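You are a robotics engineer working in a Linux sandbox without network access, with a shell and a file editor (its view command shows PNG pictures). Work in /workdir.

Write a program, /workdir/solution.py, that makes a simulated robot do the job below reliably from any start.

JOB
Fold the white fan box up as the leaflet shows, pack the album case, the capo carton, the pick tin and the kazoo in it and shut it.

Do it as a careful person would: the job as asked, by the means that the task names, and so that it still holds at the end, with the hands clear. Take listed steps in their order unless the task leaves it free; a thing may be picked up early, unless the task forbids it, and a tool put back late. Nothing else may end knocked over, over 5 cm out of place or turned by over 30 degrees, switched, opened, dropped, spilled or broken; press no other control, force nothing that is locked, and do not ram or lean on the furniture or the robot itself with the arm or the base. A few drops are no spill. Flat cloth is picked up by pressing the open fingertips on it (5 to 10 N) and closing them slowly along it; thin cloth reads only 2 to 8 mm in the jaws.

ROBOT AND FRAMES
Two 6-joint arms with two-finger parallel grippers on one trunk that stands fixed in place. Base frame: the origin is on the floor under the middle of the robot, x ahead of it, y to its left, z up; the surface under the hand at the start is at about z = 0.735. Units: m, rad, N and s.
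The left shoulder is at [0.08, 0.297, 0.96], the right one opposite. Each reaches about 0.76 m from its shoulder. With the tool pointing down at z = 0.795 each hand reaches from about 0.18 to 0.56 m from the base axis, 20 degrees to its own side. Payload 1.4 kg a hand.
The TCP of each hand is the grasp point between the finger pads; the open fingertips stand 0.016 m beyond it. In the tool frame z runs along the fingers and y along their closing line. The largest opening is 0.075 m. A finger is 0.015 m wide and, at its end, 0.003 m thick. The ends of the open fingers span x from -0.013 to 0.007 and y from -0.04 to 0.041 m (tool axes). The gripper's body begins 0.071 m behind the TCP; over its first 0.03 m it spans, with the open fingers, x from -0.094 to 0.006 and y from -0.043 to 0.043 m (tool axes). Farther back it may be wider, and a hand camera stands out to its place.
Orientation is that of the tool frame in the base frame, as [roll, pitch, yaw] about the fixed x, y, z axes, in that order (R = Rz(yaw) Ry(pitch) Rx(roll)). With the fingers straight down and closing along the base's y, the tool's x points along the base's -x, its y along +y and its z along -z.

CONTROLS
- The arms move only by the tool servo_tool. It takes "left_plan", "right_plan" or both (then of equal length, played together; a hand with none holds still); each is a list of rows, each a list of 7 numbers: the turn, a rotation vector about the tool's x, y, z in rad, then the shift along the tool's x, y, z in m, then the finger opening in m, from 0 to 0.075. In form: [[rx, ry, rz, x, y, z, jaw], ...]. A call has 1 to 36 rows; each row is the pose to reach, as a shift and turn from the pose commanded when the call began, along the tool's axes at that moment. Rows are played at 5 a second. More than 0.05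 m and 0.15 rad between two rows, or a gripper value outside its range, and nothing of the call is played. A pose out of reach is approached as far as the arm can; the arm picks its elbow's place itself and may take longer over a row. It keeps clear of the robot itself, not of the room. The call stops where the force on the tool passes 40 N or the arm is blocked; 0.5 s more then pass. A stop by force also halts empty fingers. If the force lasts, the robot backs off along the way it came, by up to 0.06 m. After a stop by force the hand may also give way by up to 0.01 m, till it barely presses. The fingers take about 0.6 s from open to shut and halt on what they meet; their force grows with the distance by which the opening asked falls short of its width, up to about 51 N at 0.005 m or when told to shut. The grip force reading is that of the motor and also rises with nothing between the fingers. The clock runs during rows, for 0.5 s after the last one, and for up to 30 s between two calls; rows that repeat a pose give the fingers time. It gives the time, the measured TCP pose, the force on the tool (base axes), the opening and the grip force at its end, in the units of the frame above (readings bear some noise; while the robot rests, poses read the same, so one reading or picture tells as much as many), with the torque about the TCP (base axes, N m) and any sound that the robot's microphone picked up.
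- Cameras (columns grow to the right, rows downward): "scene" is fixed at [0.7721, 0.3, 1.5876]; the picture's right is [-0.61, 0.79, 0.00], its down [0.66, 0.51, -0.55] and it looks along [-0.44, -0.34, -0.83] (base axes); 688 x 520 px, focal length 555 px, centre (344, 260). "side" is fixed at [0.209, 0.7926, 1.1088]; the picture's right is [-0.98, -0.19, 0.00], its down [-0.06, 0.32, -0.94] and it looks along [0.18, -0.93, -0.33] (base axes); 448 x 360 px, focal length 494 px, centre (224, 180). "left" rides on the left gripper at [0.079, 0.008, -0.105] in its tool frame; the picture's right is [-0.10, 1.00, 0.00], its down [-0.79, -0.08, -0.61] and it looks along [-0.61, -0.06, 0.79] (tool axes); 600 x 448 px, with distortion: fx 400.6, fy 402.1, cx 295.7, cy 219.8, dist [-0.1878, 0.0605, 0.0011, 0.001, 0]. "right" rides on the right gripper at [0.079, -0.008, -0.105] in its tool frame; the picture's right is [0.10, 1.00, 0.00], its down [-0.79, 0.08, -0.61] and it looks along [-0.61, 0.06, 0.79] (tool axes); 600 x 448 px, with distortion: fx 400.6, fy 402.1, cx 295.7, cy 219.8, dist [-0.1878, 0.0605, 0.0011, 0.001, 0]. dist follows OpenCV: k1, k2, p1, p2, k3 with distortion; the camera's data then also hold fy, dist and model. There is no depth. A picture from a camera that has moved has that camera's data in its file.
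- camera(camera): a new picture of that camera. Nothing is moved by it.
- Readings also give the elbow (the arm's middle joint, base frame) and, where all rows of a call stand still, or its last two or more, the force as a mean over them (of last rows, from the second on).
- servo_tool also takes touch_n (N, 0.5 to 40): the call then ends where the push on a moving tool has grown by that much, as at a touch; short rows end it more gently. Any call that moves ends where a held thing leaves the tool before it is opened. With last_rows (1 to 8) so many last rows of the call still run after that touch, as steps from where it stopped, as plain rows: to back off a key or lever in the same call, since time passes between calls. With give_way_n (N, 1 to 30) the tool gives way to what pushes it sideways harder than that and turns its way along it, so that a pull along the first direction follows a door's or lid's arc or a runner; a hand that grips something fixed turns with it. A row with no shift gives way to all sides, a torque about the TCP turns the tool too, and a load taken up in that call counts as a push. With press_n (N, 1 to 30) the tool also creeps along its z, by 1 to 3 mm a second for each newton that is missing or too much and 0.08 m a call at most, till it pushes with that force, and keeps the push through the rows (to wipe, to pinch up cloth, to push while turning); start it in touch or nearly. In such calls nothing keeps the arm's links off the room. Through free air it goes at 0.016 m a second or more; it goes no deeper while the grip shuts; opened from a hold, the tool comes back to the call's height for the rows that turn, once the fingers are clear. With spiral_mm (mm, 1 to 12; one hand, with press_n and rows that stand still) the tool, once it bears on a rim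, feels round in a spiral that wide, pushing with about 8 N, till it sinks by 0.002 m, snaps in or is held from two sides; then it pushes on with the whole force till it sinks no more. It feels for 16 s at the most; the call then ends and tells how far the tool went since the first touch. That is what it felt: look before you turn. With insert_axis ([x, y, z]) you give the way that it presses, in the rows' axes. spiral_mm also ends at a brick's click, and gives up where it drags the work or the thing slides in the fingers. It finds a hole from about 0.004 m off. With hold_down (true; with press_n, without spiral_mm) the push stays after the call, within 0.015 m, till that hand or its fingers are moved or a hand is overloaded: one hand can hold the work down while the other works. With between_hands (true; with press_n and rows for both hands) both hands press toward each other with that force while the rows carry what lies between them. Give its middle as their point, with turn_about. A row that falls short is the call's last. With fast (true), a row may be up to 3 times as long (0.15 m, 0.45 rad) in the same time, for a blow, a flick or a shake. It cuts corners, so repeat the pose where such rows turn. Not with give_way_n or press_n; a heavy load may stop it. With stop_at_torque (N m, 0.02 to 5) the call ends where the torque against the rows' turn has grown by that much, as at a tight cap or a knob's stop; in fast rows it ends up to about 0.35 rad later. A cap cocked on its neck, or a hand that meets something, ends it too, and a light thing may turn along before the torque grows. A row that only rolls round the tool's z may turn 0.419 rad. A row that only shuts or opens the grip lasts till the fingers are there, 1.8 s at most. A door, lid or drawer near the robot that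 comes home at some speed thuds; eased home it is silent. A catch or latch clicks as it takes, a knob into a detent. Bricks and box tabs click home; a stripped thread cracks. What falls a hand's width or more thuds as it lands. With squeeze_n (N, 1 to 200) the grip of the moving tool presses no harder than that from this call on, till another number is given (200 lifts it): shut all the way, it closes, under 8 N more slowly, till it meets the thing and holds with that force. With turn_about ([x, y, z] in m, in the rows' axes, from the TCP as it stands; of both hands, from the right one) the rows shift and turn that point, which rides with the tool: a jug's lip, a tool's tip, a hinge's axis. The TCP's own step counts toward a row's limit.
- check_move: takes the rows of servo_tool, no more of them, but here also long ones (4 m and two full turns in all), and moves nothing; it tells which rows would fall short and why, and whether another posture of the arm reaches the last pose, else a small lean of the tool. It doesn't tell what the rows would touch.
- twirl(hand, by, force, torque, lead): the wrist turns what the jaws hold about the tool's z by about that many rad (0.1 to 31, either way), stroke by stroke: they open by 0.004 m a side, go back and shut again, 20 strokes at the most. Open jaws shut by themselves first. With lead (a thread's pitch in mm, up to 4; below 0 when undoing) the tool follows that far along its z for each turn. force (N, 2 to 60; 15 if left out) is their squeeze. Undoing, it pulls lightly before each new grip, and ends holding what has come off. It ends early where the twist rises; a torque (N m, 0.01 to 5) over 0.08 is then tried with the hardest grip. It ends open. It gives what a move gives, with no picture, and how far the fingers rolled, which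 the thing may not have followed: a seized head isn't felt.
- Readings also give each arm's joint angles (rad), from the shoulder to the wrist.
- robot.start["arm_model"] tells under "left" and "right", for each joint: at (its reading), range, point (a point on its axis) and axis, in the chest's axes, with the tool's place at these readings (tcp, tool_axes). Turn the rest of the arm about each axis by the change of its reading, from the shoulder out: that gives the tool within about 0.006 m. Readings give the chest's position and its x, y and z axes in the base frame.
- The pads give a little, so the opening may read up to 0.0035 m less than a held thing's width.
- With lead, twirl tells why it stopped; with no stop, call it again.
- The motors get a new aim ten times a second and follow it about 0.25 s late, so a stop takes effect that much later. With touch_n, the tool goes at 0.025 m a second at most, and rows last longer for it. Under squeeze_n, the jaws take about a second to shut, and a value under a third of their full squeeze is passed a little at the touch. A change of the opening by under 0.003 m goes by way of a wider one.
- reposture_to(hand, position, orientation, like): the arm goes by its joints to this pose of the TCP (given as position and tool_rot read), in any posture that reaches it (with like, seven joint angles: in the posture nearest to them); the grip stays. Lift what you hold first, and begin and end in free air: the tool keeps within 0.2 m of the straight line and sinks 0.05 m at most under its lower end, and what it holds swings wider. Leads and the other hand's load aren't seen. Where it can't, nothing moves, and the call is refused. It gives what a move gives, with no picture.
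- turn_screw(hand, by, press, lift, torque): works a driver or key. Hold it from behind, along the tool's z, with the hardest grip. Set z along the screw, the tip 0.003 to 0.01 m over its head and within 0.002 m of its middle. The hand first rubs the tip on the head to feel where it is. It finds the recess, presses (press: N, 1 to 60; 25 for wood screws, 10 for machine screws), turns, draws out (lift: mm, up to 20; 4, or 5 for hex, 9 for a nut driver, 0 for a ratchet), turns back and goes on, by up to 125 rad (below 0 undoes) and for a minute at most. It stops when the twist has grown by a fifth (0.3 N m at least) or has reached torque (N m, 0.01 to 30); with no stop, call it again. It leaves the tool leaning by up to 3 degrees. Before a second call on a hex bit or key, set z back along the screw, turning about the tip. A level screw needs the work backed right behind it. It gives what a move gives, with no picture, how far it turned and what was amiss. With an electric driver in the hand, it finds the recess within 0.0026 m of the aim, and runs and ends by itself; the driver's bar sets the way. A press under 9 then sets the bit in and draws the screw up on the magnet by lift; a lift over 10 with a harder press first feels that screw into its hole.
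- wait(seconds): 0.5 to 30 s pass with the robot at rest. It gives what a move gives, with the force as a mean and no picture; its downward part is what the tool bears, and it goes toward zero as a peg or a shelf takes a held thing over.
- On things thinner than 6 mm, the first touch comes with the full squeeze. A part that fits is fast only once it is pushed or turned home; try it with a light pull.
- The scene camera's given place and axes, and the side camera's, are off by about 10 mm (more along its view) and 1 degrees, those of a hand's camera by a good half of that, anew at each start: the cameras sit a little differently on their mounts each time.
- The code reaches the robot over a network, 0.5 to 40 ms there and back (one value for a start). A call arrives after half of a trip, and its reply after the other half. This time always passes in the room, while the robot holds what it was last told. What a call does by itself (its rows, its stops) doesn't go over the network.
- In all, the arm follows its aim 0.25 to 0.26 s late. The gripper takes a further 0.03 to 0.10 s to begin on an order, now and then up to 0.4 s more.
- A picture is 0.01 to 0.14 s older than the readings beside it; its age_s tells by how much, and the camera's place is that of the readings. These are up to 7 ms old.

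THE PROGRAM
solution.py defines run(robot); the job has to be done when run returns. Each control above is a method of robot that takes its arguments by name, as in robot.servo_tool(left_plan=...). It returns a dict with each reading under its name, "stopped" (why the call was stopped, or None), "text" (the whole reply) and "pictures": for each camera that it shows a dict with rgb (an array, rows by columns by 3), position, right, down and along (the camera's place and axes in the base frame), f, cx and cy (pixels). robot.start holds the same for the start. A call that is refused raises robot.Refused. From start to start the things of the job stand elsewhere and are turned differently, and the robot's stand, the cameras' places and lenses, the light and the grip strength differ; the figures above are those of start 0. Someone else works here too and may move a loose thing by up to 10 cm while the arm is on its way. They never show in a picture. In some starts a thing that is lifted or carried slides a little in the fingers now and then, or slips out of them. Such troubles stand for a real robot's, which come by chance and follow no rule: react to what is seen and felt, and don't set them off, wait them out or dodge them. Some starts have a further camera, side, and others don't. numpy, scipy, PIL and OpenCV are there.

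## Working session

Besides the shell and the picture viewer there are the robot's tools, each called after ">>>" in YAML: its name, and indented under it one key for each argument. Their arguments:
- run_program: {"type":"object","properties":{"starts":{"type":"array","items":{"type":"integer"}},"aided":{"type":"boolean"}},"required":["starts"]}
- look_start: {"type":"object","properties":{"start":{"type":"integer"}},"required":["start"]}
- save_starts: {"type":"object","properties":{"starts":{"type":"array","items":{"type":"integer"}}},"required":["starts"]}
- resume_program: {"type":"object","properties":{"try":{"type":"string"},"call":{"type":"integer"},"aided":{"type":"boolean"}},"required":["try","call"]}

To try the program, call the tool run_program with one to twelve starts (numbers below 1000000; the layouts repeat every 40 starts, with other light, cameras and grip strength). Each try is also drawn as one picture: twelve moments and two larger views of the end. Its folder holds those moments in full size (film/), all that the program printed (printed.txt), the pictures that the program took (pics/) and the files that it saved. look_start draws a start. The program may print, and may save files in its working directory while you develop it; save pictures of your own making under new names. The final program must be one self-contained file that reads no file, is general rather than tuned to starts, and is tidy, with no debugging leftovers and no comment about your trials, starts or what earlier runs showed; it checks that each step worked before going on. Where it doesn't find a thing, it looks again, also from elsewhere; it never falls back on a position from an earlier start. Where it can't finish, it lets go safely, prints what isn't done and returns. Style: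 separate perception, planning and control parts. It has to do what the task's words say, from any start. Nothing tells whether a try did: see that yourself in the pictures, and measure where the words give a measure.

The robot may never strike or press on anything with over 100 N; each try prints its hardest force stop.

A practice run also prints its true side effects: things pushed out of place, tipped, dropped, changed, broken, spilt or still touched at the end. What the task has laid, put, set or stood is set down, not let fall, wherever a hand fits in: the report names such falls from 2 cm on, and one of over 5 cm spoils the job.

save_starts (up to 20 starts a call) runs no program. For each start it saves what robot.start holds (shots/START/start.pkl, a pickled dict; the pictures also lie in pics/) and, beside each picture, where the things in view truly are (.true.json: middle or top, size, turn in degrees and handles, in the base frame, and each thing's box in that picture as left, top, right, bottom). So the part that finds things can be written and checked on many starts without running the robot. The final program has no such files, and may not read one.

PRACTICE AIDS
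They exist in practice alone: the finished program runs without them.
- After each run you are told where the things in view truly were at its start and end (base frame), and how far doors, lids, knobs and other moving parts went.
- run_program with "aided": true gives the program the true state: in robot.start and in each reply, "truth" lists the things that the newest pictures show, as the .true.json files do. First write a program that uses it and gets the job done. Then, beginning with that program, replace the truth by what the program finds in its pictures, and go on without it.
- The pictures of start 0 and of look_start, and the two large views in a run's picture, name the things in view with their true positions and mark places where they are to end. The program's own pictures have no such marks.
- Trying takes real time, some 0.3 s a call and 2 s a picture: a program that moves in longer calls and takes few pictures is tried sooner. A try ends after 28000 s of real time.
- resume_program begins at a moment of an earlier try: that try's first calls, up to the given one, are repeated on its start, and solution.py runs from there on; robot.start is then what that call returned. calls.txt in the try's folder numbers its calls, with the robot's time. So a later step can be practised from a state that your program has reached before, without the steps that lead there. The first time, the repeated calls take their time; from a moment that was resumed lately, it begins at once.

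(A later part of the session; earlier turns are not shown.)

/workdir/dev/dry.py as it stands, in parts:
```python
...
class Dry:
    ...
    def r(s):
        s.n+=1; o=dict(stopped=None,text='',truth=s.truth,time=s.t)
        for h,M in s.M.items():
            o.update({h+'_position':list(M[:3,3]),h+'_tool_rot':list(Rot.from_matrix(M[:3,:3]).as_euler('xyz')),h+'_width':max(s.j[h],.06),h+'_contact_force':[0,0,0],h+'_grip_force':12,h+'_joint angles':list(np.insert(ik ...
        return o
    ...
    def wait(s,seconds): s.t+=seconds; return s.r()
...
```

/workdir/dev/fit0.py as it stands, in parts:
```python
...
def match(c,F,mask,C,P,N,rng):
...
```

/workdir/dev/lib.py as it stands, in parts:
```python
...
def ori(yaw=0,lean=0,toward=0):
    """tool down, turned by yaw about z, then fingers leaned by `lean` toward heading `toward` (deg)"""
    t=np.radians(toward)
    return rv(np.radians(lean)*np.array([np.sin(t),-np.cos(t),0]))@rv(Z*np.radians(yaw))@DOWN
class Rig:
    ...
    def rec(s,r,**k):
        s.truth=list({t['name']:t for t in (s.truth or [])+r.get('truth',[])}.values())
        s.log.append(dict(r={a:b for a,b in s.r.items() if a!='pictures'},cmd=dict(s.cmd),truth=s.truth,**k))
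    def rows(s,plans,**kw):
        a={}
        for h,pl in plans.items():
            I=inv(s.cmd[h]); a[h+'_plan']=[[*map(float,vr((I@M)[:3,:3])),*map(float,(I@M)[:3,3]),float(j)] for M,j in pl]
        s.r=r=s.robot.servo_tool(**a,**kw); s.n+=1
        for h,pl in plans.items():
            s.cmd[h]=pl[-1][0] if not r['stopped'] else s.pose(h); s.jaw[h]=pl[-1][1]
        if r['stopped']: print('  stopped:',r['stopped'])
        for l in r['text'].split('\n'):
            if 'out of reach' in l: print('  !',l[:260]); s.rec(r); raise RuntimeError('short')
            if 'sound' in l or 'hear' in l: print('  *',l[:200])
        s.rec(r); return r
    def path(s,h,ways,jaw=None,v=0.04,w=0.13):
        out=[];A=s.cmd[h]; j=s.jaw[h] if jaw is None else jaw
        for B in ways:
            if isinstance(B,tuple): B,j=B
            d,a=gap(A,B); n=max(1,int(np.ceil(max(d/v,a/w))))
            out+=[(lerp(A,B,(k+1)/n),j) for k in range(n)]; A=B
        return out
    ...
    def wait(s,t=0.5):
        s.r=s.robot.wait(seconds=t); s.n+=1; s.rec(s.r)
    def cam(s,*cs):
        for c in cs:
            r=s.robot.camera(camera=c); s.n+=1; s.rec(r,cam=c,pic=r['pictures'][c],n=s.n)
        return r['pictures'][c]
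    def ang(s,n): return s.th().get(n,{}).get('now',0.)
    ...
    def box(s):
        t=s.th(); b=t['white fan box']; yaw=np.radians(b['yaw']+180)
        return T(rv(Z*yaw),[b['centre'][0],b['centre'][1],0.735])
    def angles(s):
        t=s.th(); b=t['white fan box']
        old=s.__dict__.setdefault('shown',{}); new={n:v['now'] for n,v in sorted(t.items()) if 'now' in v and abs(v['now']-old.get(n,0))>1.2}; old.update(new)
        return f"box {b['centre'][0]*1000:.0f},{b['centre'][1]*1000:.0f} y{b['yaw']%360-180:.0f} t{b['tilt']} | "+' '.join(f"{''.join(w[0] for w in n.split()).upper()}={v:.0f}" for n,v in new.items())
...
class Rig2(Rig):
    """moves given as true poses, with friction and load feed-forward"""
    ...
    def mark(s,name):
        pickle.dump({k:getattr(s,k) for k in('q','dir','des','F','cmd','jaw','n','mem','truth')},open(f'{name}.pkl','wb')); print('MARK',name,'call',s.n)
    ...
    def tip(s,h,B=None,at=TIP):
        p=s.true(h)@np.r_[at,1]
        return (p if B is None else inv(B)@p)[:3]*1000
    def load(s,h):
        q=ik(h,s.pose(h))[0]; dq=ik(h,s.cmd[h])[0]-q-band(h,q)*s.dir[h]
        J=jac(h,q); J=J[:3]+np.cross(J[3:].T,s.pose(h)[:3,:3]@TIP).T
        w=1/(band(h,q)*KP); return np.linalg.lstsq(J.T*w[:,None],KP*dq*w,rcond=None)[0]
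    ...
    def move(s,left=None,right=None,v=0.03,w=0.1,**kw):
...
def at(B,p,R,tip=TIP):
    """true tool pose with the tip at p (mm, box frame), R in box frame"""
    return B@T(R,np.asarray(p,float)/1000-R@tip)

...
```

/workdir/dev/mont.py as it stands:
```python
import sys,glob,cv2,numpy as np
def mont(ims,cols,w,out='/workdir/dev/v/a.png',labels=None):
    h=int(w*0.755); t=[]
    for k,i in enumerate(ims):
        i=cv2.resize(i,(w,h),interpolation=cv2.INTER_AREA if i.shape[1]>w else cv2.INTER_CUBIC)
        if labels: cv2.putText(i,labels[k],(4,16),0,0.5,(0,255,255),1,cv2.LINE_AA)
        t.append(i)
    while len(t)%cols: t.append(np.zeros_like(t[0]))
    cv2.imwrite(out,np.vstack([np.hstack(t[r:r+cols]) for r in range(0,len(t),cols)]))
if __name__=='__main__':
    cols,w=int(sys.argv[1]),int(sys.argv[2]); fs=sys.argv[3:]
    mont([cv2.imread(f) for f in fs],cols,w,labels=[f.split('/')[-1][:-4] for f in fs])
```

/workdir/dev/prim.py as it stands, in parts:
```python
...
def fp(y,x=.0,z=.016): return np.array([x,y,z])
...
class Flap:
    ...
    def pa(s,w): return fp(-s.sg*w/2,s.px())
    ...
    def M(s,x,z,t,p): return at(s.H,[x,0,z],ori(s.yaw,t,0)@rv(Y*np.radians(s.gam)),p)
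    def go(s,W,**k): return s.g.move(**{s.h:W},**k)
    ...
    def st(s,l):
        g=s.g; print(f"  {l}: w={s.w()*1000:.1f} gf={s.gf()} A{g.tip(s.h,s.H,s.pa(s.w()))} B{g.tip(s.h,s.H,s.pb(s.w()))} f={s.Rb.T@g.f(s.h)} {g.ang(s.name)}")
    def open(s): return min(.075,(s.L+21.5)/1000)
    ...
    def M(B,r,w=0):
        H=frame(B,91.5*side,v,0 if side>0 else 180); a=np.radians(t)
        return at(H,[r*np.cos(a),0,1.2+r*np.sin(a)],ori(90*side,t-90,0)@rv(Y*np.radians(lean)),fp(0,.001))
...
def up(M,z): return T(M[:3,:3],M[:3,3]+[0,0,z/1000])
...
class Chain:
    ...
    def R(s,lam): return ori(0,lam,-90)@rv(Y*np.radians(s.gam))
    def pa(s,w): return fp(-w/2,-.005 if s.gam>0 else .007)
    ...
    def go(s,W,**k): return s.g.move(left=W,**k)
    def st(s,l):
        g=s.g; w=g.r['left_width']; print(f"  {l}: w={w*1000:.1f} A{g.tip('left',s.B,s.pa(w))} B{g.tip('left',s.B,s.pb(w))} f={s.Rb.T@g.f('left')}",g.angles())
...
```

```bash
cd /workdir; python3 - <<'E'
import pickle,sys; sys.path.insert(0,'dev')
L=pickle.load(open('runs/042_start0/log.pkl','rb'))
print(set(k for l in L for k in l['r']))
print(set(x.split(':')[0] for l in L for x in l['r']['text'].split('\n')))
E
cat > solution.py <<'E'
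import sys; sys.path.insert(0,'/workdir/dev')
from prim import *
@guarded
def run(robot,G):
    g=Rig2(robot,'/workdir/runs/042_start0/pinched.pkl'); G.append(g); g.cam('scene'); B=g.box()
    c=Chain(g,B,-18,0); print(g.angles()); z=c.pa(.0095)
    g.move(right=[dict(F=[0,0,0],n=2),dict(jaw=.035,n=3)],squeeze_n=200); c.st('free')
    c.go([dict(jaw=.014,n=3,F=[0,0,0]),c.M(73,32,0,z)]); c.st('up')
    c.go([dict(jaw=0,n=5)],squeeze_n=18); c.st('light')
    c.go([dict(M=c.M(73,8,0,z),F=[0,0,-18],at=z,n=8)]); c.st('slide')
    g.wait(2); c.st('w')
    c.go([dict(F=[0,0,0],n=4),dict(jaw=.018,n=3)]); c.st('loose'); g.mark('loose')
    if g.ang('wall top')+g.ang('inner wall')>172:
        c.go([dict(jaw=.03,n=2),c.M(66,75,0,z),dict(M=c.M(72,70,0,c.pa(.002)),jaw=.002,n=3)],squeeze_n=200); c.st('off')
        c.go([c.M(73,60,0,c.pa(.002)),dict(M=c.M(73,55,0,c.pa(.002)),F=[0,0,-20],at=z,n=7)]); c.st('press')
        c.go([dict(F=[0,0,0],n=4),c.M(73,100,0,z)]); c.st('off')
    g.cam('scene','left'); print(g.angles()); g.mem['B']=g.box(); g.mark('locked')
E
python3 dev/dry.py 0 runs/042_start0/pinched.pkl
```

```text
{'left_mean force', 'right_width', "right joints allow a turn about the tool's z of", 'left_tool_rot', 'arm_model', 'left_position', 'right_joint angles', "left joints allow a turn about the tool's z of", 'right_moment', 'stopped', 'text', 'chest axes', 'right_contact_force', 'right_position', 'right_mean force', 'right_tool_rot', 'left_contact_force', 'truth', 'chest position', 'left_grip_force', 'left_joint angles', 'right_grip_force', 'taken', 'left_width', 'time', 'left_moment', 'right_elbow', 'left_elbow'}
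{'left_mean force', 'right_width', "right joints allow a turn about the tool's z of", 'left_tool_rot', 'left_position', 'right_joint angles', "left joints allow a turn about the tool's z of", 'right_moment', 'chest axes', 'right_contact_force', 'right_position', 'right_mean force', 'right_tool_rot', 'left_contact_force', 'chest position', 'left_grip_force', 'left_joint angles', 'right_grip_force', 'taken', 'left_width', 'time', 'left_moment', 'right_elbow', 'left_elbow'}
dry ok 10 calls 10 s
```

>>> resume_program:
  try: "042_start0"
  call: 119
  aided: true

```text
start 0: the program ran to its end; ended at 352 s after 12 calls; force stops 0; side effects: none; picture: runs/043_start0/film.png
truly, at the start (base frame, m): white fan box middle [0.335, -0.064, 0.736], turned -172.0 degrees; album case middle [0.357, 0.255, 0.754], turned -84.0 degrees; white fan box inside top [0.335, -0.066, 0.738], turned -172.0 degrees; capo carton middle [0.432, 0.265, 0.755], turned -81.0 degrees; pick tin middle [0.279, 0.245, 0.753], turned -87.0 degrees; kazoo middle [0.501, 0.274, 0.756], turned -86.0 degrees; white fan box right side middle [0.218, -0.081, 0.736], turned to 0.0 degrees (shut 90.0, open 0.0); white fan box front wall middle [0.32, 0.043, 0.736], turned to -0.0 degrees (shut 90.0, open 0.0); white fan box right front ear middle [0.203, 0.026, 0.736], turned to -0.0 degrees (shut 90.0, open 0.0); white fan box wall top middle [0.316, 0.073, 0.736], turned to -0.0 degrees (shut 90.0, open 0.0); white fan box inner wall middle [0.312, 0.102, 0.736], turned to 0.0 degrees (shut 90.0, open 0.0); white fan box right back ear middle [0.233, -0.187, 0.736], turned to 0.0 degrees (shut 90.0, open 0.0); white fan box back wall middle [0.35, -0.171, 0.736],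 turned to -0.0 degrees (shut 90.0, open 0.0); white fan box left side middle [0.452, -0.048, 0.736], turned to 0.0 degrees (shut 90.0, open 0.0); white fan box left front ear middle [0.437, 0.059, 0.736], turned to -0.0 degrees (shut 90.0, open 0.0); goods board middle [0.39, 0.259, 0.739], turned -82.0 degrees
truly, at the end (base frame, m): white fan box middle [0.414, -0.136, 0.737], turned 174.0 degrees; album case middle [0.357, 0.255, 0.754], turned -84.0 degrees; white fan box inside top [0.414, -0.138, 0.738], turned 174.0 degrees; capo carton middle [0.432, 0.265, 0.755], turned -81.0 degrees; pick tin middle [0.279, 0.245, 0.753], turned -87.0 degrees; kazoo middle [0.501, 0.274, 0.756], turned -86.0 degrees; white fan box right back ear middle [0.343, -0.212, 0.764], turned to 81.8 degrees (shut 90.0, open 0.0); white fan box right side middle [0.322, -0.127, 0.763], turned to 88.3 degrees (shut 90.0, open 0.0); white fan box wall top middle [0.421, -0.058, 0.791], turned to 69.7 degrees (shut 90.0, open 0.0); white fan box inner wall middle [0.421, -0.062, 0.766], turned to 108.6 degrees (shut 90.0, open 0.0); white fan box front wall middle [0.422, -0.055, 0.763], turned to 89.8 degrees (shut 90.0, open 0.0); white fan box right front ear middle [0.359, -0.052, 0.764], turned to 89.6 degrees (shut 90.0, open 0.0); white fan box left front ear middle [0.484, -0.064, 0.764], turned to 89.6 degrees (shut 90.0, open 0.0); white fan box back wall middle [0.403, -0.244, 0.737], turned to -0.0 degrees (shut 90.0, open 0.0); white fan box left side middle [0.506, -0.145, 0.763], turned to 88.3 degrees (shut 90.0, open 0.0); white fan box left back ear middle [0.469, -0.223, 0.764], turned to 84.1 degrees (shut 90.0, open 0.0)
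truly, parts that move: white fan box right side turns from 90 (shut) to 0 (open) degrees: 0 at the start, 0 to 91.1 on the way, 88.3 at the end; white fan box front wall turns from 90 (shut) to 0 (open) degrees: -0 at the start, -0 to 91.1 on the way, 89.8 at the end; white fan box right front ear turns from 90 (shut) to 0 (open) degrees: -0 at the start, -0 to 108.9 on the way, 89.6 at the end; white fan box wall top turns from 90 (shut) to 0 (open) degrees: -0 at the start, -0 to 96.7 on the way, 69.7 at the end; white fan box inner wall turns from 90 (shut) to 0 (open) degrees: 0 at the start, 0 to 110 on the way, 108.6 at the end; white fan box right back ear turns from 90 (shut) to 0 (open) degrees: 0 at the start, 0 to 82 on the way, 81.8 at the end; white fan box back wall turns from 90 (shut) to 0 (open) degrees: -0 at the start, -0.5 to 0.3 on the way, -0 at the end; white fan box left side turns from 90 (shut) to 0 (open) degrees: 0 at the start, 0 to 90 on the way, 88.3 at the end
box 415,-133 y-5 t0 | FW=90 IW=110 LBE=84 LFE=90 LS=88 RBE=82 RFE=90 RS=91 WT=70
  free: w=8.4 A[-5.3 75.6  8.1] B[-5.4 84.   8.1] f=[-0.9 -0.4  9.6] box 415,-133 y-5 t0 | 
  up: w=14.3 A[-6.1 70.5 27.4] B[-6.1 84.8 27.3] f=[ 1.4 -1.1 -1.2] box 415,-133 y-5 t0 | 
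  light: w=8.6 A[-5.8 73.2 30. ] B[-5.8 81.8 30. ] f=[ 0.9 -0.5 -0.3] box 414,-135 y-5 t0 | RS=89
  slide: w=8.6 A[-5.4 72.9 25. ] B[-5.4 81.5 25. ] f=[-3.3  1.5 26.7] box 414,-135 y-5 t0 | 
  w: w=8.6 A[-5.3 73.4 24.2] B[-5.3 82.  24.2] f=[-2.9  1.4 27.6] box 414,-135 y-6 t0 | 
  loose: w=17.8 A[-4.1 69.3  6.8] B[-4.  87.1  6.8] f=[-1.2  1.3  1.2] box 414,-135 y-6 t0 | 
MARK loose call 126
  off: w=1.4 A[-2.1 72.8 68.5] B[-2.1 74.2 68.5] f=[ 2.4 -2.1  0.4] box 414,-136 y-6 t0 | 
  press: w=1.4 A[-1.4 71.5 59.6] B[-1.4 72.9 59.6] f=[ 0.3 -1.8 24.7] box 414,-136 y-6 t0 | IW=108
  off: w=1.4 A[-4.1 77.4 92.9] B[-4.1 78.8 92.9] f=[-0.5 -0.5 -1.1] box 414,-136 y-6 t0 | 
box 414,-136 y-6 t0 | 
MARK locked call 131
```

```bash
cd /workdir; python3 - <<'E'
import pickle,sys; sys.path.insert(0,'dev')
import re
for n in('042','043'):
  L=pickle.load(open(f'runs/{n}_start0/log.pkl','rb'))
  for l in L:
    t={x['name']:x for x in l['truth']}
    if n=='043' or l['r']['time']>313: print(l['r']['time'],l['r'].get('taken'),[t['white fan box '+k]['now'] for k in('front wall','wall top','inner wall','left side','right side')],[x for x in l['r']['text'].split('\n') if not re.match('(left|right|chest|time|taken)',x)])
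print([x for x in L[-1]['truth'] if 'inner' in x['name'] or 'top' in x['name']])
E
python3 dev/mont.py 2 600 $(ls runs/043_start0/pics/*.png | tail -2)
```

```text
314.6 None [91.0, 64.7, 15.5, 83.4, 90.9] []
318.4 None [88.3, 96.7, 41.4, 90.0, 91.0] []
323.0 None [89.9, 69.8, 104.8, 88.2, 91.0] []
324.8 None [90.0, 70.2, 110.0, 88.3, 91.0] []
329.3 None [90.0, 70.3, 109.8, 88.3, 91.0] []
333.8 None [90.0, 70.4, 109.7, 88.3, 91.1] []
335.7 None [89.9, 73.2, 107.0, 88.5, 91.1] []
337.7 None [89.9, 74.3, 106.0, 88.5, 91.0] []
337.7 None [89.9, 74.3, 106.0, 88.5, 91.0] []
337.7 None [89.9, 74.3, 106.0, 88.5, 91.0] []
333.8 None [90.0, 70.4, 109.7, 88.3, 91.1] []
335.6 None [90.0, 70.9, 109.3, 88.4, 91.0] []
336.9 None [89.8, 69.6, 108.6, 88.4, 90.5] []
338.9 None [89.9, 70.7, 109.4, 88.3, 89.3] []
341.0 None [89.9, 71.0, 109.1, 88.4, 89.2] []
343.6 None [89.9, 71.2, 109.0, 88.4, 88.4] []
345.5 None [89.8, 69.5, 109.0, 88.4, 88.3] []
347.9 None [89.8, 69.5, 109.0, 88.4, 88.3] []
350.0 None [89.8, 70.0, 108.5, 88.3, 88.3] []
351.8 None [89.8, 69.7, 108.6, 88.3, 88.3] []
351.8 None [89.8, 69.7, 108.6, 88.3, 88.3] []
351.8 None [89.8, 69.7, 108.6, 88.3, 88.3] []
[{'name': 'white fan box wall top', 'centre': [0.421, -0.058, 0.791], 'moves': 'turns', 'axis': [1.0, -0.1, 0.0], 'pivot': [0.422, -0.055, 0.79], 'now': 69.7, 'shut_open': [90.0, 0.0]}, {'name': 'white fan box inner wall', 'centre': [0.421, -0.062, 0.766], 'handles': [[0.421, -0.062, 0.748]], 'moves': 'turns', 'axis': [1.0, -0.1, 0.0], 'pivot': [0.421, -0.061, 0.792], 'now': 108.6, 'shut_open': [90.0, 0.0]}]
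```

View /workdir/dev/v/a.png

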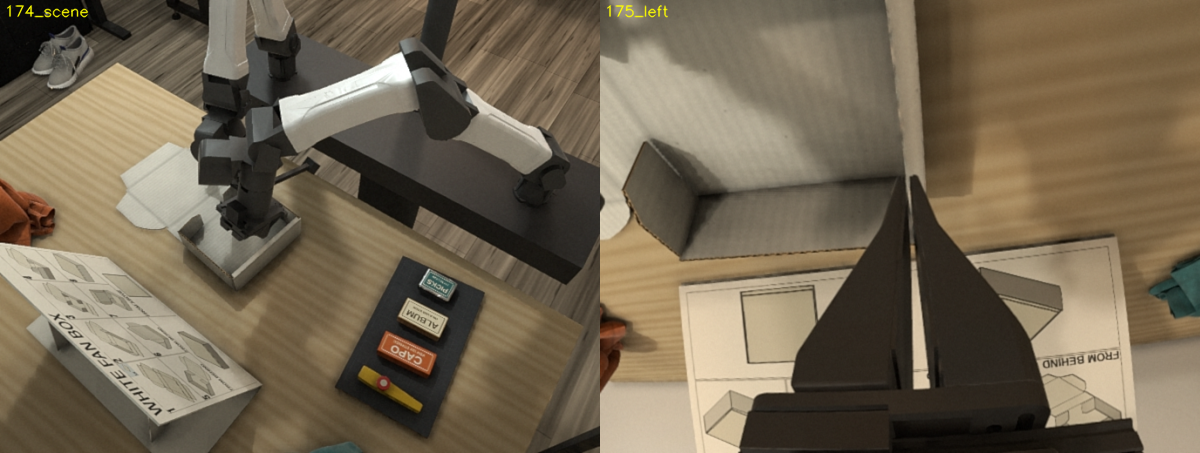

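```bash
cd /workdir
cat > solution.py <<'E'
import sys; sys.path.insert(0,'/workdir/dev')
from prim import *
@guarded
def run(robot,G):
    g=Rig2(robot,'/workdir/runs/043_start0/locked.pkl'); G.append(g); B=g.mem['B']; Rb=B[:3,:3]; w=.03
    RL=ori(-90,25,-90); RR=ori(90,15,90); pl=fp(-w/2,.001); pr=fp(-w/2,.001)
    print(RL[:,1],RR[:,1])
    g.move(right=[dict(M=up(g.des['right'],80),jaw=w)])
    L=lambda u,z:at(B,[u,45,z],RL,pl if RL[0,1]>0 else fp(w/2,.001)); R=lambda u,z:at(B,[u,-20,z],RR,pr)
    g.move(right=[R(103,95)]); g.move(left=[dict(M=L(-103,95),jaw=w)])
    g.move(left=[L(-103,35),dict(M=L(-93,35),n=3)],right=[R(103,35),dict(M=R(93,35),n=3)]); print(g.angles())
    for f in(2,4,7):
        g.move(left=[dict(F=Rb@[f,0,0],n=4)],right=[dict(F=Rb@[-f,0,0],n=4)]); g.wait(1); print(f,g.tip('left',B),g.tip('right',B),[g.ang(k) for k in('wall top','inner wall','left side','right side')])
    g.move(left=[dict(M=L(-103,35),F=[0,0,0]),L(-103,95)],right=[dict(M=R(103,35),F=[0,0,0]),R(103,95)]); g.wait(2)
    g.cam('scene'); print([g.ang(k) for k in('wall top','inner wall','left side','right side')],g.angles()); g.mem['B']=g.box(); g.mark('locked')
E
python3 - <<'E'
s=open('/workdir/dev/lib.py').read()
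s=s.replace("if 'sound' in l or 'hear' in l: print('  *',l[:200])","if not l.startswith(('left_','right_','chest','time','taken','left joints','right joints')): print('  *',l[:200])")
s=s.replace("s.r=s.robot.wait(seconds=t); s.n+=1; s.rec(s.r)","s.r=s.robot.wait(seconds=t); s.n+=1; s.rec(s.r); [print('  *',l[:200]) for l in s.r['text'].split('\\n') if not l.startswith(('left_','right_','chest','time','taken','left joints','right joints'))]")
open('/workdir/dev/lib.py','w').write(s)
E
V=1 python3 dev/dry.py 0 runs/043_start0/locked.pkl | grep -v '\*'
```

```text
[ 1.  0. -0.] [-1.  0.  0.]
box 414,-136 y-6 t0 | LBE=84
2 [-78.   46.8  34.2] [ 78.  -21.9  34.5] [-0.0, 0.0, 0.0, 0.0]
4 [-78.   46.8  34.2] [ 78.  -21.9  34.5] [-0.0, 0.0, 0.0, 0.0]
7 [-78.   46.8  34.2] [ 78.  -21.9  34.5] [-0.0, 0.0, 0.0, 0.0]
[-0.0, 0.0, 0.0, 0.0] box 414,-136 y-6 t0 | 
MARK locked call 144
dry ok 14 calls 20 scall 132 arm -0.014 ('L0', 'R0') plate 0.133 (0, 'right')
call 133 arm -0.011 ('L0', 'R0') plate 0.109 (2, 'left')
call 137 arm 0.024 ('L0', 'R0') plate 0.106 (0, 'left')
call 139 arm -0.001 ('L0', 'R0') plate 0.106 (0, 'left')
```

```bash
cd /workdir; ls dev runs | head -120; cat dev/lib.py
```

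```text
dev:
__pycache__
coll.py
dry.py
fit0.pkl
fit0.py
fit1.py
kin.py
layouts.py
lib.py
model.py
mont.py
over.py
plot.py
prim.py
topv.py
v
vis.py

runs:
003_start0
004_start0
005_start0
006_start0
007_start0
007_start17
008_start0
009_start0
010_start0
011_start0
012_start0
013_start0
014_start0
015_start0
016_start0
017_start0
018_start0
019_start0
020_start0
021_start0
022_start0
023_start0
024_start0
025_start0
026_start0
027_start0
028_start0
029_start0
030_start0
031_start0
032_start0
033_start0
034_start0
035_start0
036_start0
037_start0
038_start0
039_start0
040_start0
041_start0
042_start0
043_start0
import pickle, time
import numpy as np
from kin import *
np.set_printoptions(precision=4,suppress=True,linewidth=170)
def lerp(A,B,f):
    return T(A[:3,:3]@rv(f*vr(A[:3,:3].T@B[:3,:3])),A[:3,3]+f*(B[:3,3]-A[:3,3]))
def gap(A,B): return np.linalg.norm(B[:3,3]-A[:3,3]),np.linalg.norm(vr(A[:3,:3].T@B[:3,:3]))
def ori(yaw=0,lean=0,toward=0):
    """tool down, turned by yaw about z, then fingers leaned by `lean` toward heading `toward` (deg)"""
    t=np.radians(toward)
    return rv(np.radians(lean)*np.array([np.sin(t),-np.cos(t),0]))@rv(Z*np.radians(yaw))@DOWN
class Rig:
    def __init__(s,robot):
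        s.robot=robot; s.r=robot.start; s.log=[]; s.n=0
        if 'left_position' not in s.r: s.r=robot.wait(seconds=0.5)
        s.cmd={h:pose(s.r,h) for h in SGN}; s.jaw={h:min(.075,s.r[h+'_width']) for h in SGN}
        s.truth=robot.start.get('truth')
    def pose(s,h): return pose(s.r,h)
    def p(s,h): return np.array(s.r[h+'_position'])
    def f(s,h): return np.array(s.r.get(h+'_mean force',s.r[h+'_contact_force']))
    def rec(s,r,**k):
        s.truth=list({t['name']:t for t in (s.truth or [])+r.get('truth',[])}.values())
        s.log.append(dict(r={a:b for a,b in s.r.items() if a!='pictures'},cmd=dict(s.cmd),truth=s.truth,**k))
    def rows(s,plans,**kw):
        a={}
        for h,pl in plans.items():
            I=inv(s.cmd[h]); a[h+'_plan']=[[*map(float,vr((I@M)[:3,:3])),*map(float,(I@M)[:3,3]),float(j)] for M,j in pl]
        s.r=r=s.robot.servo_tool(**a,**kw); s.n+=1
        for h,pl in plans.items():
            s.cmd[h]=pl[-1][0] if not r['stopped'] else s.pose(h); s.jaw[h]=pl[-1][1]
        if r['stopped']: print('  stopped:',r['stopped'])
        for l in r['text'].split('\n'):
            if 'out of reach' in l: print('  !',l[:260]); s.rec(r); raise RuntimeError('short')
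            if not l.startswith(('left_','right_','chest','time','taken','left joints','right joints')): print('  *',l[:200])
        s.rec(r); return r
    def path(s,h,ways,jaw=None,v=0.04,w=0.13):
        out=[];A=s.cmd[h]; j=s.jaw[h] if jaw is None else jaw
        for B in ways:
            if isinstance(B,tuple): B,j=B
            d,a=gap(A,B); n=max(1,int(np.ceil(max(d/v,a/w))))
            out+=[(lerp(A,B,(k+1)/n),j) for k in range(n)]; A=B
        return out
    def go(s,h,*ways,jaw=None,v=0.04,w=0.13,hold=0,**kw):
        pl=s.path(h,ways,jaw,v,w); pl+=[pl[-1]]*hold
        for k in range(0,len(pl),36):
            r=s.rows({h:pl[k:k+36]},**kw)
            if r['stopped']: break
        return r
    def wait(s,t=0.5):
        s.r=s.robot.wait(seconds=t); s.n+=1; s.rec(s.r); [print('  *',l[:200]) for l in s.r['text'].split('\n') if not l.startswith(('left_','right_','chest','time','taken','left joints','right joints'))]
    def cam(s,*cs):
        for c in cs:
            r=s.robot.camera(camera=c); s.n+=1; s.rec(r,cam=c,pic=r['pictures'][c],n=s.n)
        return r['pictures'][c]
    def ang(s,n): return s.th().get(n,{}).get('now',0.)
    def th(s): return {t['name'].replace('white fan box ',''):t for t in s.truth}
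    def box(s):
        t=s.th(); b=t['white fan box']; yaw=np.radians(b['yaw']+180)
        return T(rv(Z*yaw),[b['centre'][0],b['centre'][1],0.735])
    def angles(s):
        t=s.th(); b=t['white fan box']
        old=s.__dict__.setdefault('shown',{}); new={n:v['now'] for n,v in sorted(t.items()) if 'now' in v and abs(v['now']-old.get(n,0))>1.2}; old.update(new)
        return f"box {b['centre'][0]*1000:.0f},{b['centre'][1]*1000:.0f} y{b['yaw']%360-180:.0f} t{b['tilt']} | "+' '.join(f"{''.join(w[0] for w in n.split()).upper()}={v:.0f}" for n,v in new.items())
    def err(s,h):
        E=s.pose(h); C=s.cmd[h]
        return (E[:3,3]-C[:3,3])*1000,np.degrees(vr(E[:3,:3]@C[:3,:3].T))
    def save(s): pickle.dump(s.log,open('log.pkl','wb'))
def grav(h,q):
    M,pts,ax=fk(h,q,True)
    ms=[(1,(pts[1]+pts[2])/2,1.3),(2,(pts[2]+pts[3])/2,0.9),(3,pts[3]*.5+pts[4]*.5,0.45),(4,pts[4]+M[:3,2]*0.02,0.4),(5,pts[4]+M[:3,2]*0.08,0.55)]
    return np.array([sum(ax[j]@np.cross(p-pts[j],-Z*9.81*m) for k,p,m in ms if k>=j) for j in range(6)])
CAL0={'right':(np.radians([0.69,-0.32,-1.22,-0.83,1.6,-2.17]),np.radians([0,0.03,0.44,0.37,-0.36,0])),
      'left':(np.radians([-0.63,1.73,-3.89,3.26,1.93,1.48]),np.radians([0,-0.07,0.37,1.56,-0.72,0]))}
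def to_true(h,M):
    q=ik(h,M)[0]; return fk(h,q+CAL0[h][0]+CAL0[h][1]*grav(h,q))
def to_read(h,M):
    q=ik(h,M)[0]; return fk(h,q-CAL0[h][0]-CAL0[h][1]*grav(h,q))
def jac(h,q):
    M,pts,ax=fk(h,q,True)
    return np.array([np.r_[np.cross(a,M[:3,3]-p),a] for p,a in zip(pts,ax)]).T
def band(h,q): return np.radians([0.26,0.17+0.08*abs(grav(h,q)[1]),0.55,0.35,0.42,0.46])
KP=np.array([80,80,80,12,12,10.])
FLEX=np.radians([0.02,0.02,0.14,0.14,0.14,0.14])
TIP=np.array([0.003,0,0.016])
def wrench(M,F,at):
    F=np.atleast_2d(np.asarray(F,float)); at=np.atleast_2d(at)
    return np.r_[F.sum(0),np.cross(at@M[:3,:3].T,F).sum(0)]
class Rig2(Rig):
    """moves given as true poses, with friction and load feed-forward"""
    def __init__(s,robot,state=None):
        super().__init__(robot)
        s.q={h:ik(h,s.pose(h))[0] for h in SGN}; s.dir={h:np.zeros(6) for h in SGN}
        s.F={h:np.zeros(6) for h in SGN}; s.des={h:s.true(h) for h in SGN}; s.mem={}
        if state:
            import glob
            d=pickle.load(open(state,'rb')); s.__dict__.update(d)
        else:
            for h in SGN:
                M=s.pose(h); s.r=robot.reposture_to(hand=h,position=list(M[:3,3]),orientation=list(s.r[h+'_tool_rot'])); s.cmd[h]=M; s.n+=1
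    def mark(s,name):
        pickle.dump({k:getattr(s,k) for k in('q','dir','des','F','cmd','jaw','n','mem','truth')},open(f'{name}.pkl','wb')); print('MARK',name,'call',s.n)
    def true(s,h):
        if type(s.robot).__name__=='Dry' and hasattr(s,'des'): return s.des[h]
        q=ik(h,to_true(h,s.pose(h)))[0]; return fk(h,q-FLEX*(jac(h,q).T@s.F[h]))
    def tip(s,h,B=None,at=TIP):
        p=s.true(h)@np.r_[at,1]
        return (p if B is None else inv(B)@p)[:3]*1000
    def load(s,h):
        q=ik(h,s.pose(h))[0]; dq=ik(h,s.cmd[h])[0]-q-band(h,q)*s.dir[h]
        J=jac(h,q); J=J[:3]+np.cross(J[3:].T,s.pose(h)[:3,:3]@TIP).T
        w=1/(band(h,q)*KP); return np.linalg.lstsq(J.T*w[:,None],KP*dq*w,rcond=None)[0]
    def steps(s,h,ways,v,w):
        out=[];A=s.des[h];F=s.F[h];j=s.jaw[h]
        for W in ways:
            if not isinstance(W,dict): W={'M':W}
            Bm=W.get('M',A); F2=wrench(Bm,W['F'],W.get('at',TIP)) if 'F' in W else F; j2=W.get('jaw',j)
            d,a=gap(A,Bm); n=W.get('n') or max(1,int(np.ceil(max(d/W.get('v',v),a/w,np.linalg.norm(F2[:3]-F[:3])/4))))
            out+=[(lerp(A,Bm,(k+1)/n),F+(F2-F)*(k+1)/n,j+(j2-j)*(k+1)/n if W.get('slow') else j2) for k in range(n)]; A,F,j=Bm,F2,j2
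        return out
    def move(s,left=None,right=None,v=0.03,w=0.1,**kw):
        P={h:s.steps(h,x,v,w) for h,x in(('left',left),('right',right)) if x}
        n=max(map(len,P.values())); plans={}
        for h,pl in P.items():
            pl+=[pl[-1]]*(n-len(pl)); plans[h]=[]; worst=9
            for M,F,j in pl:
                q,m=ik(h,to_read(h,M)); worst=min(worst,m,ik(h,M)[1]); b=band(h,q)
                s.dir[h]=np.clip(s.dir[h]+(q-s.q[h])/np.radians(0.15),-1,1); s.q[h]=q
                J=jac(h,q); tau=J.T@F
                plans[h].append((fk(h,q+b*s.dir[h]+tau*(1/KP+FLEX)),j,0.06 if np.linalg.norm(F[:3])>7 else 0.13))
            if worst<-0.05: raise RuntimeError(f'out of reach {h} {worst:.2f}')
            s.des[h],s.F[h]=pl[-1][0],pl[-1][1]
        if type(s.robot).__name__=='Dry':
            import coll
            C=[{h:ik(h,plans[h][k][0] if h in plans else s.cmd[h])[0] for h in SGN} for k in range(n)]+[{h:ik(h,to_read(h,P[h][k][0] if h in P else s.des[h]))[0] for h in SGN} for k in range(n)]
            a=min(coll.armarm(c['left'],c['right']) for c in C); b=min((*coll.plate(h,c[h]),h) for c in C for h in plans)
            if a[0]<.025 or b[0]<.02: import sys; print('call',s.n,'arm %.3f'%a[0],a[1:],'plate %.3f'%b[0],b[1:],file=sys.stderr)
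        fine={h:[] for h in plans}; last={h:s.cmd[h] for h in plans}
        for k in range(n):
            m=1
            for h in plans:
                d,a=gap(last[h],plans[h][k][0]); dq=np.abs(ik(h,last[h])[0]-ik(h,plans[h][k][0])[0])*[1,1,1,.7,.7,.5]; m=max(m,int(np.ceil(max(d/0.048,a/0.145,dq.max()/plans[h][k][2]))))
            for h in plans:
                fine[h]+=[(lerp(last[h],plans[h][k][0],(i+1)/m),plans[h][k][1]) for i in range(m)]; last[h]=plans[h][k][0]
        plans=fine; n=max(map(len,plans.values()))
        for k in range(0,n,36):
            r=s.rows({h:p[k:k+36] for h,p in plans.items()},**kw)
            if r['stopped']:
                for h in SGN: s.cmd[h]=s.pose(h) if h in plans else s.cmd[h]
                for h in plans: s.F[h]=np.zeros(6); s.des[h]=s.true(h); s.q[h]=ik(h,s.pose(h))[0]; s.dir[h]=np.zeros(6)
                if 'left the tool' not in r['stopped']: raise RuntimeError('stopped')
                break
        return r
def at(B,p,R,tip=TIP):
    """true tool pose with the tip at p (mm, box frame), R in box frame"""
    return B@T(R,np.asarray(p,float)/1000-R@tip)

def guarded(fn):
    import traceback
    def run(robot):
        np.set_printoptions(precision=1); G=[]
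        try: fn(robot,G)
        except Exception as e:
            if type(robot).__name__=='Dry' and 'no fold' not in str(e): raise
            print('EXC',repr(e),[f'{f.name}:{f.lineno}' for f in traceback.extract_tb(e.__traceback__)][1:])
        finally:
            if G: G[0].save()
    return run
```

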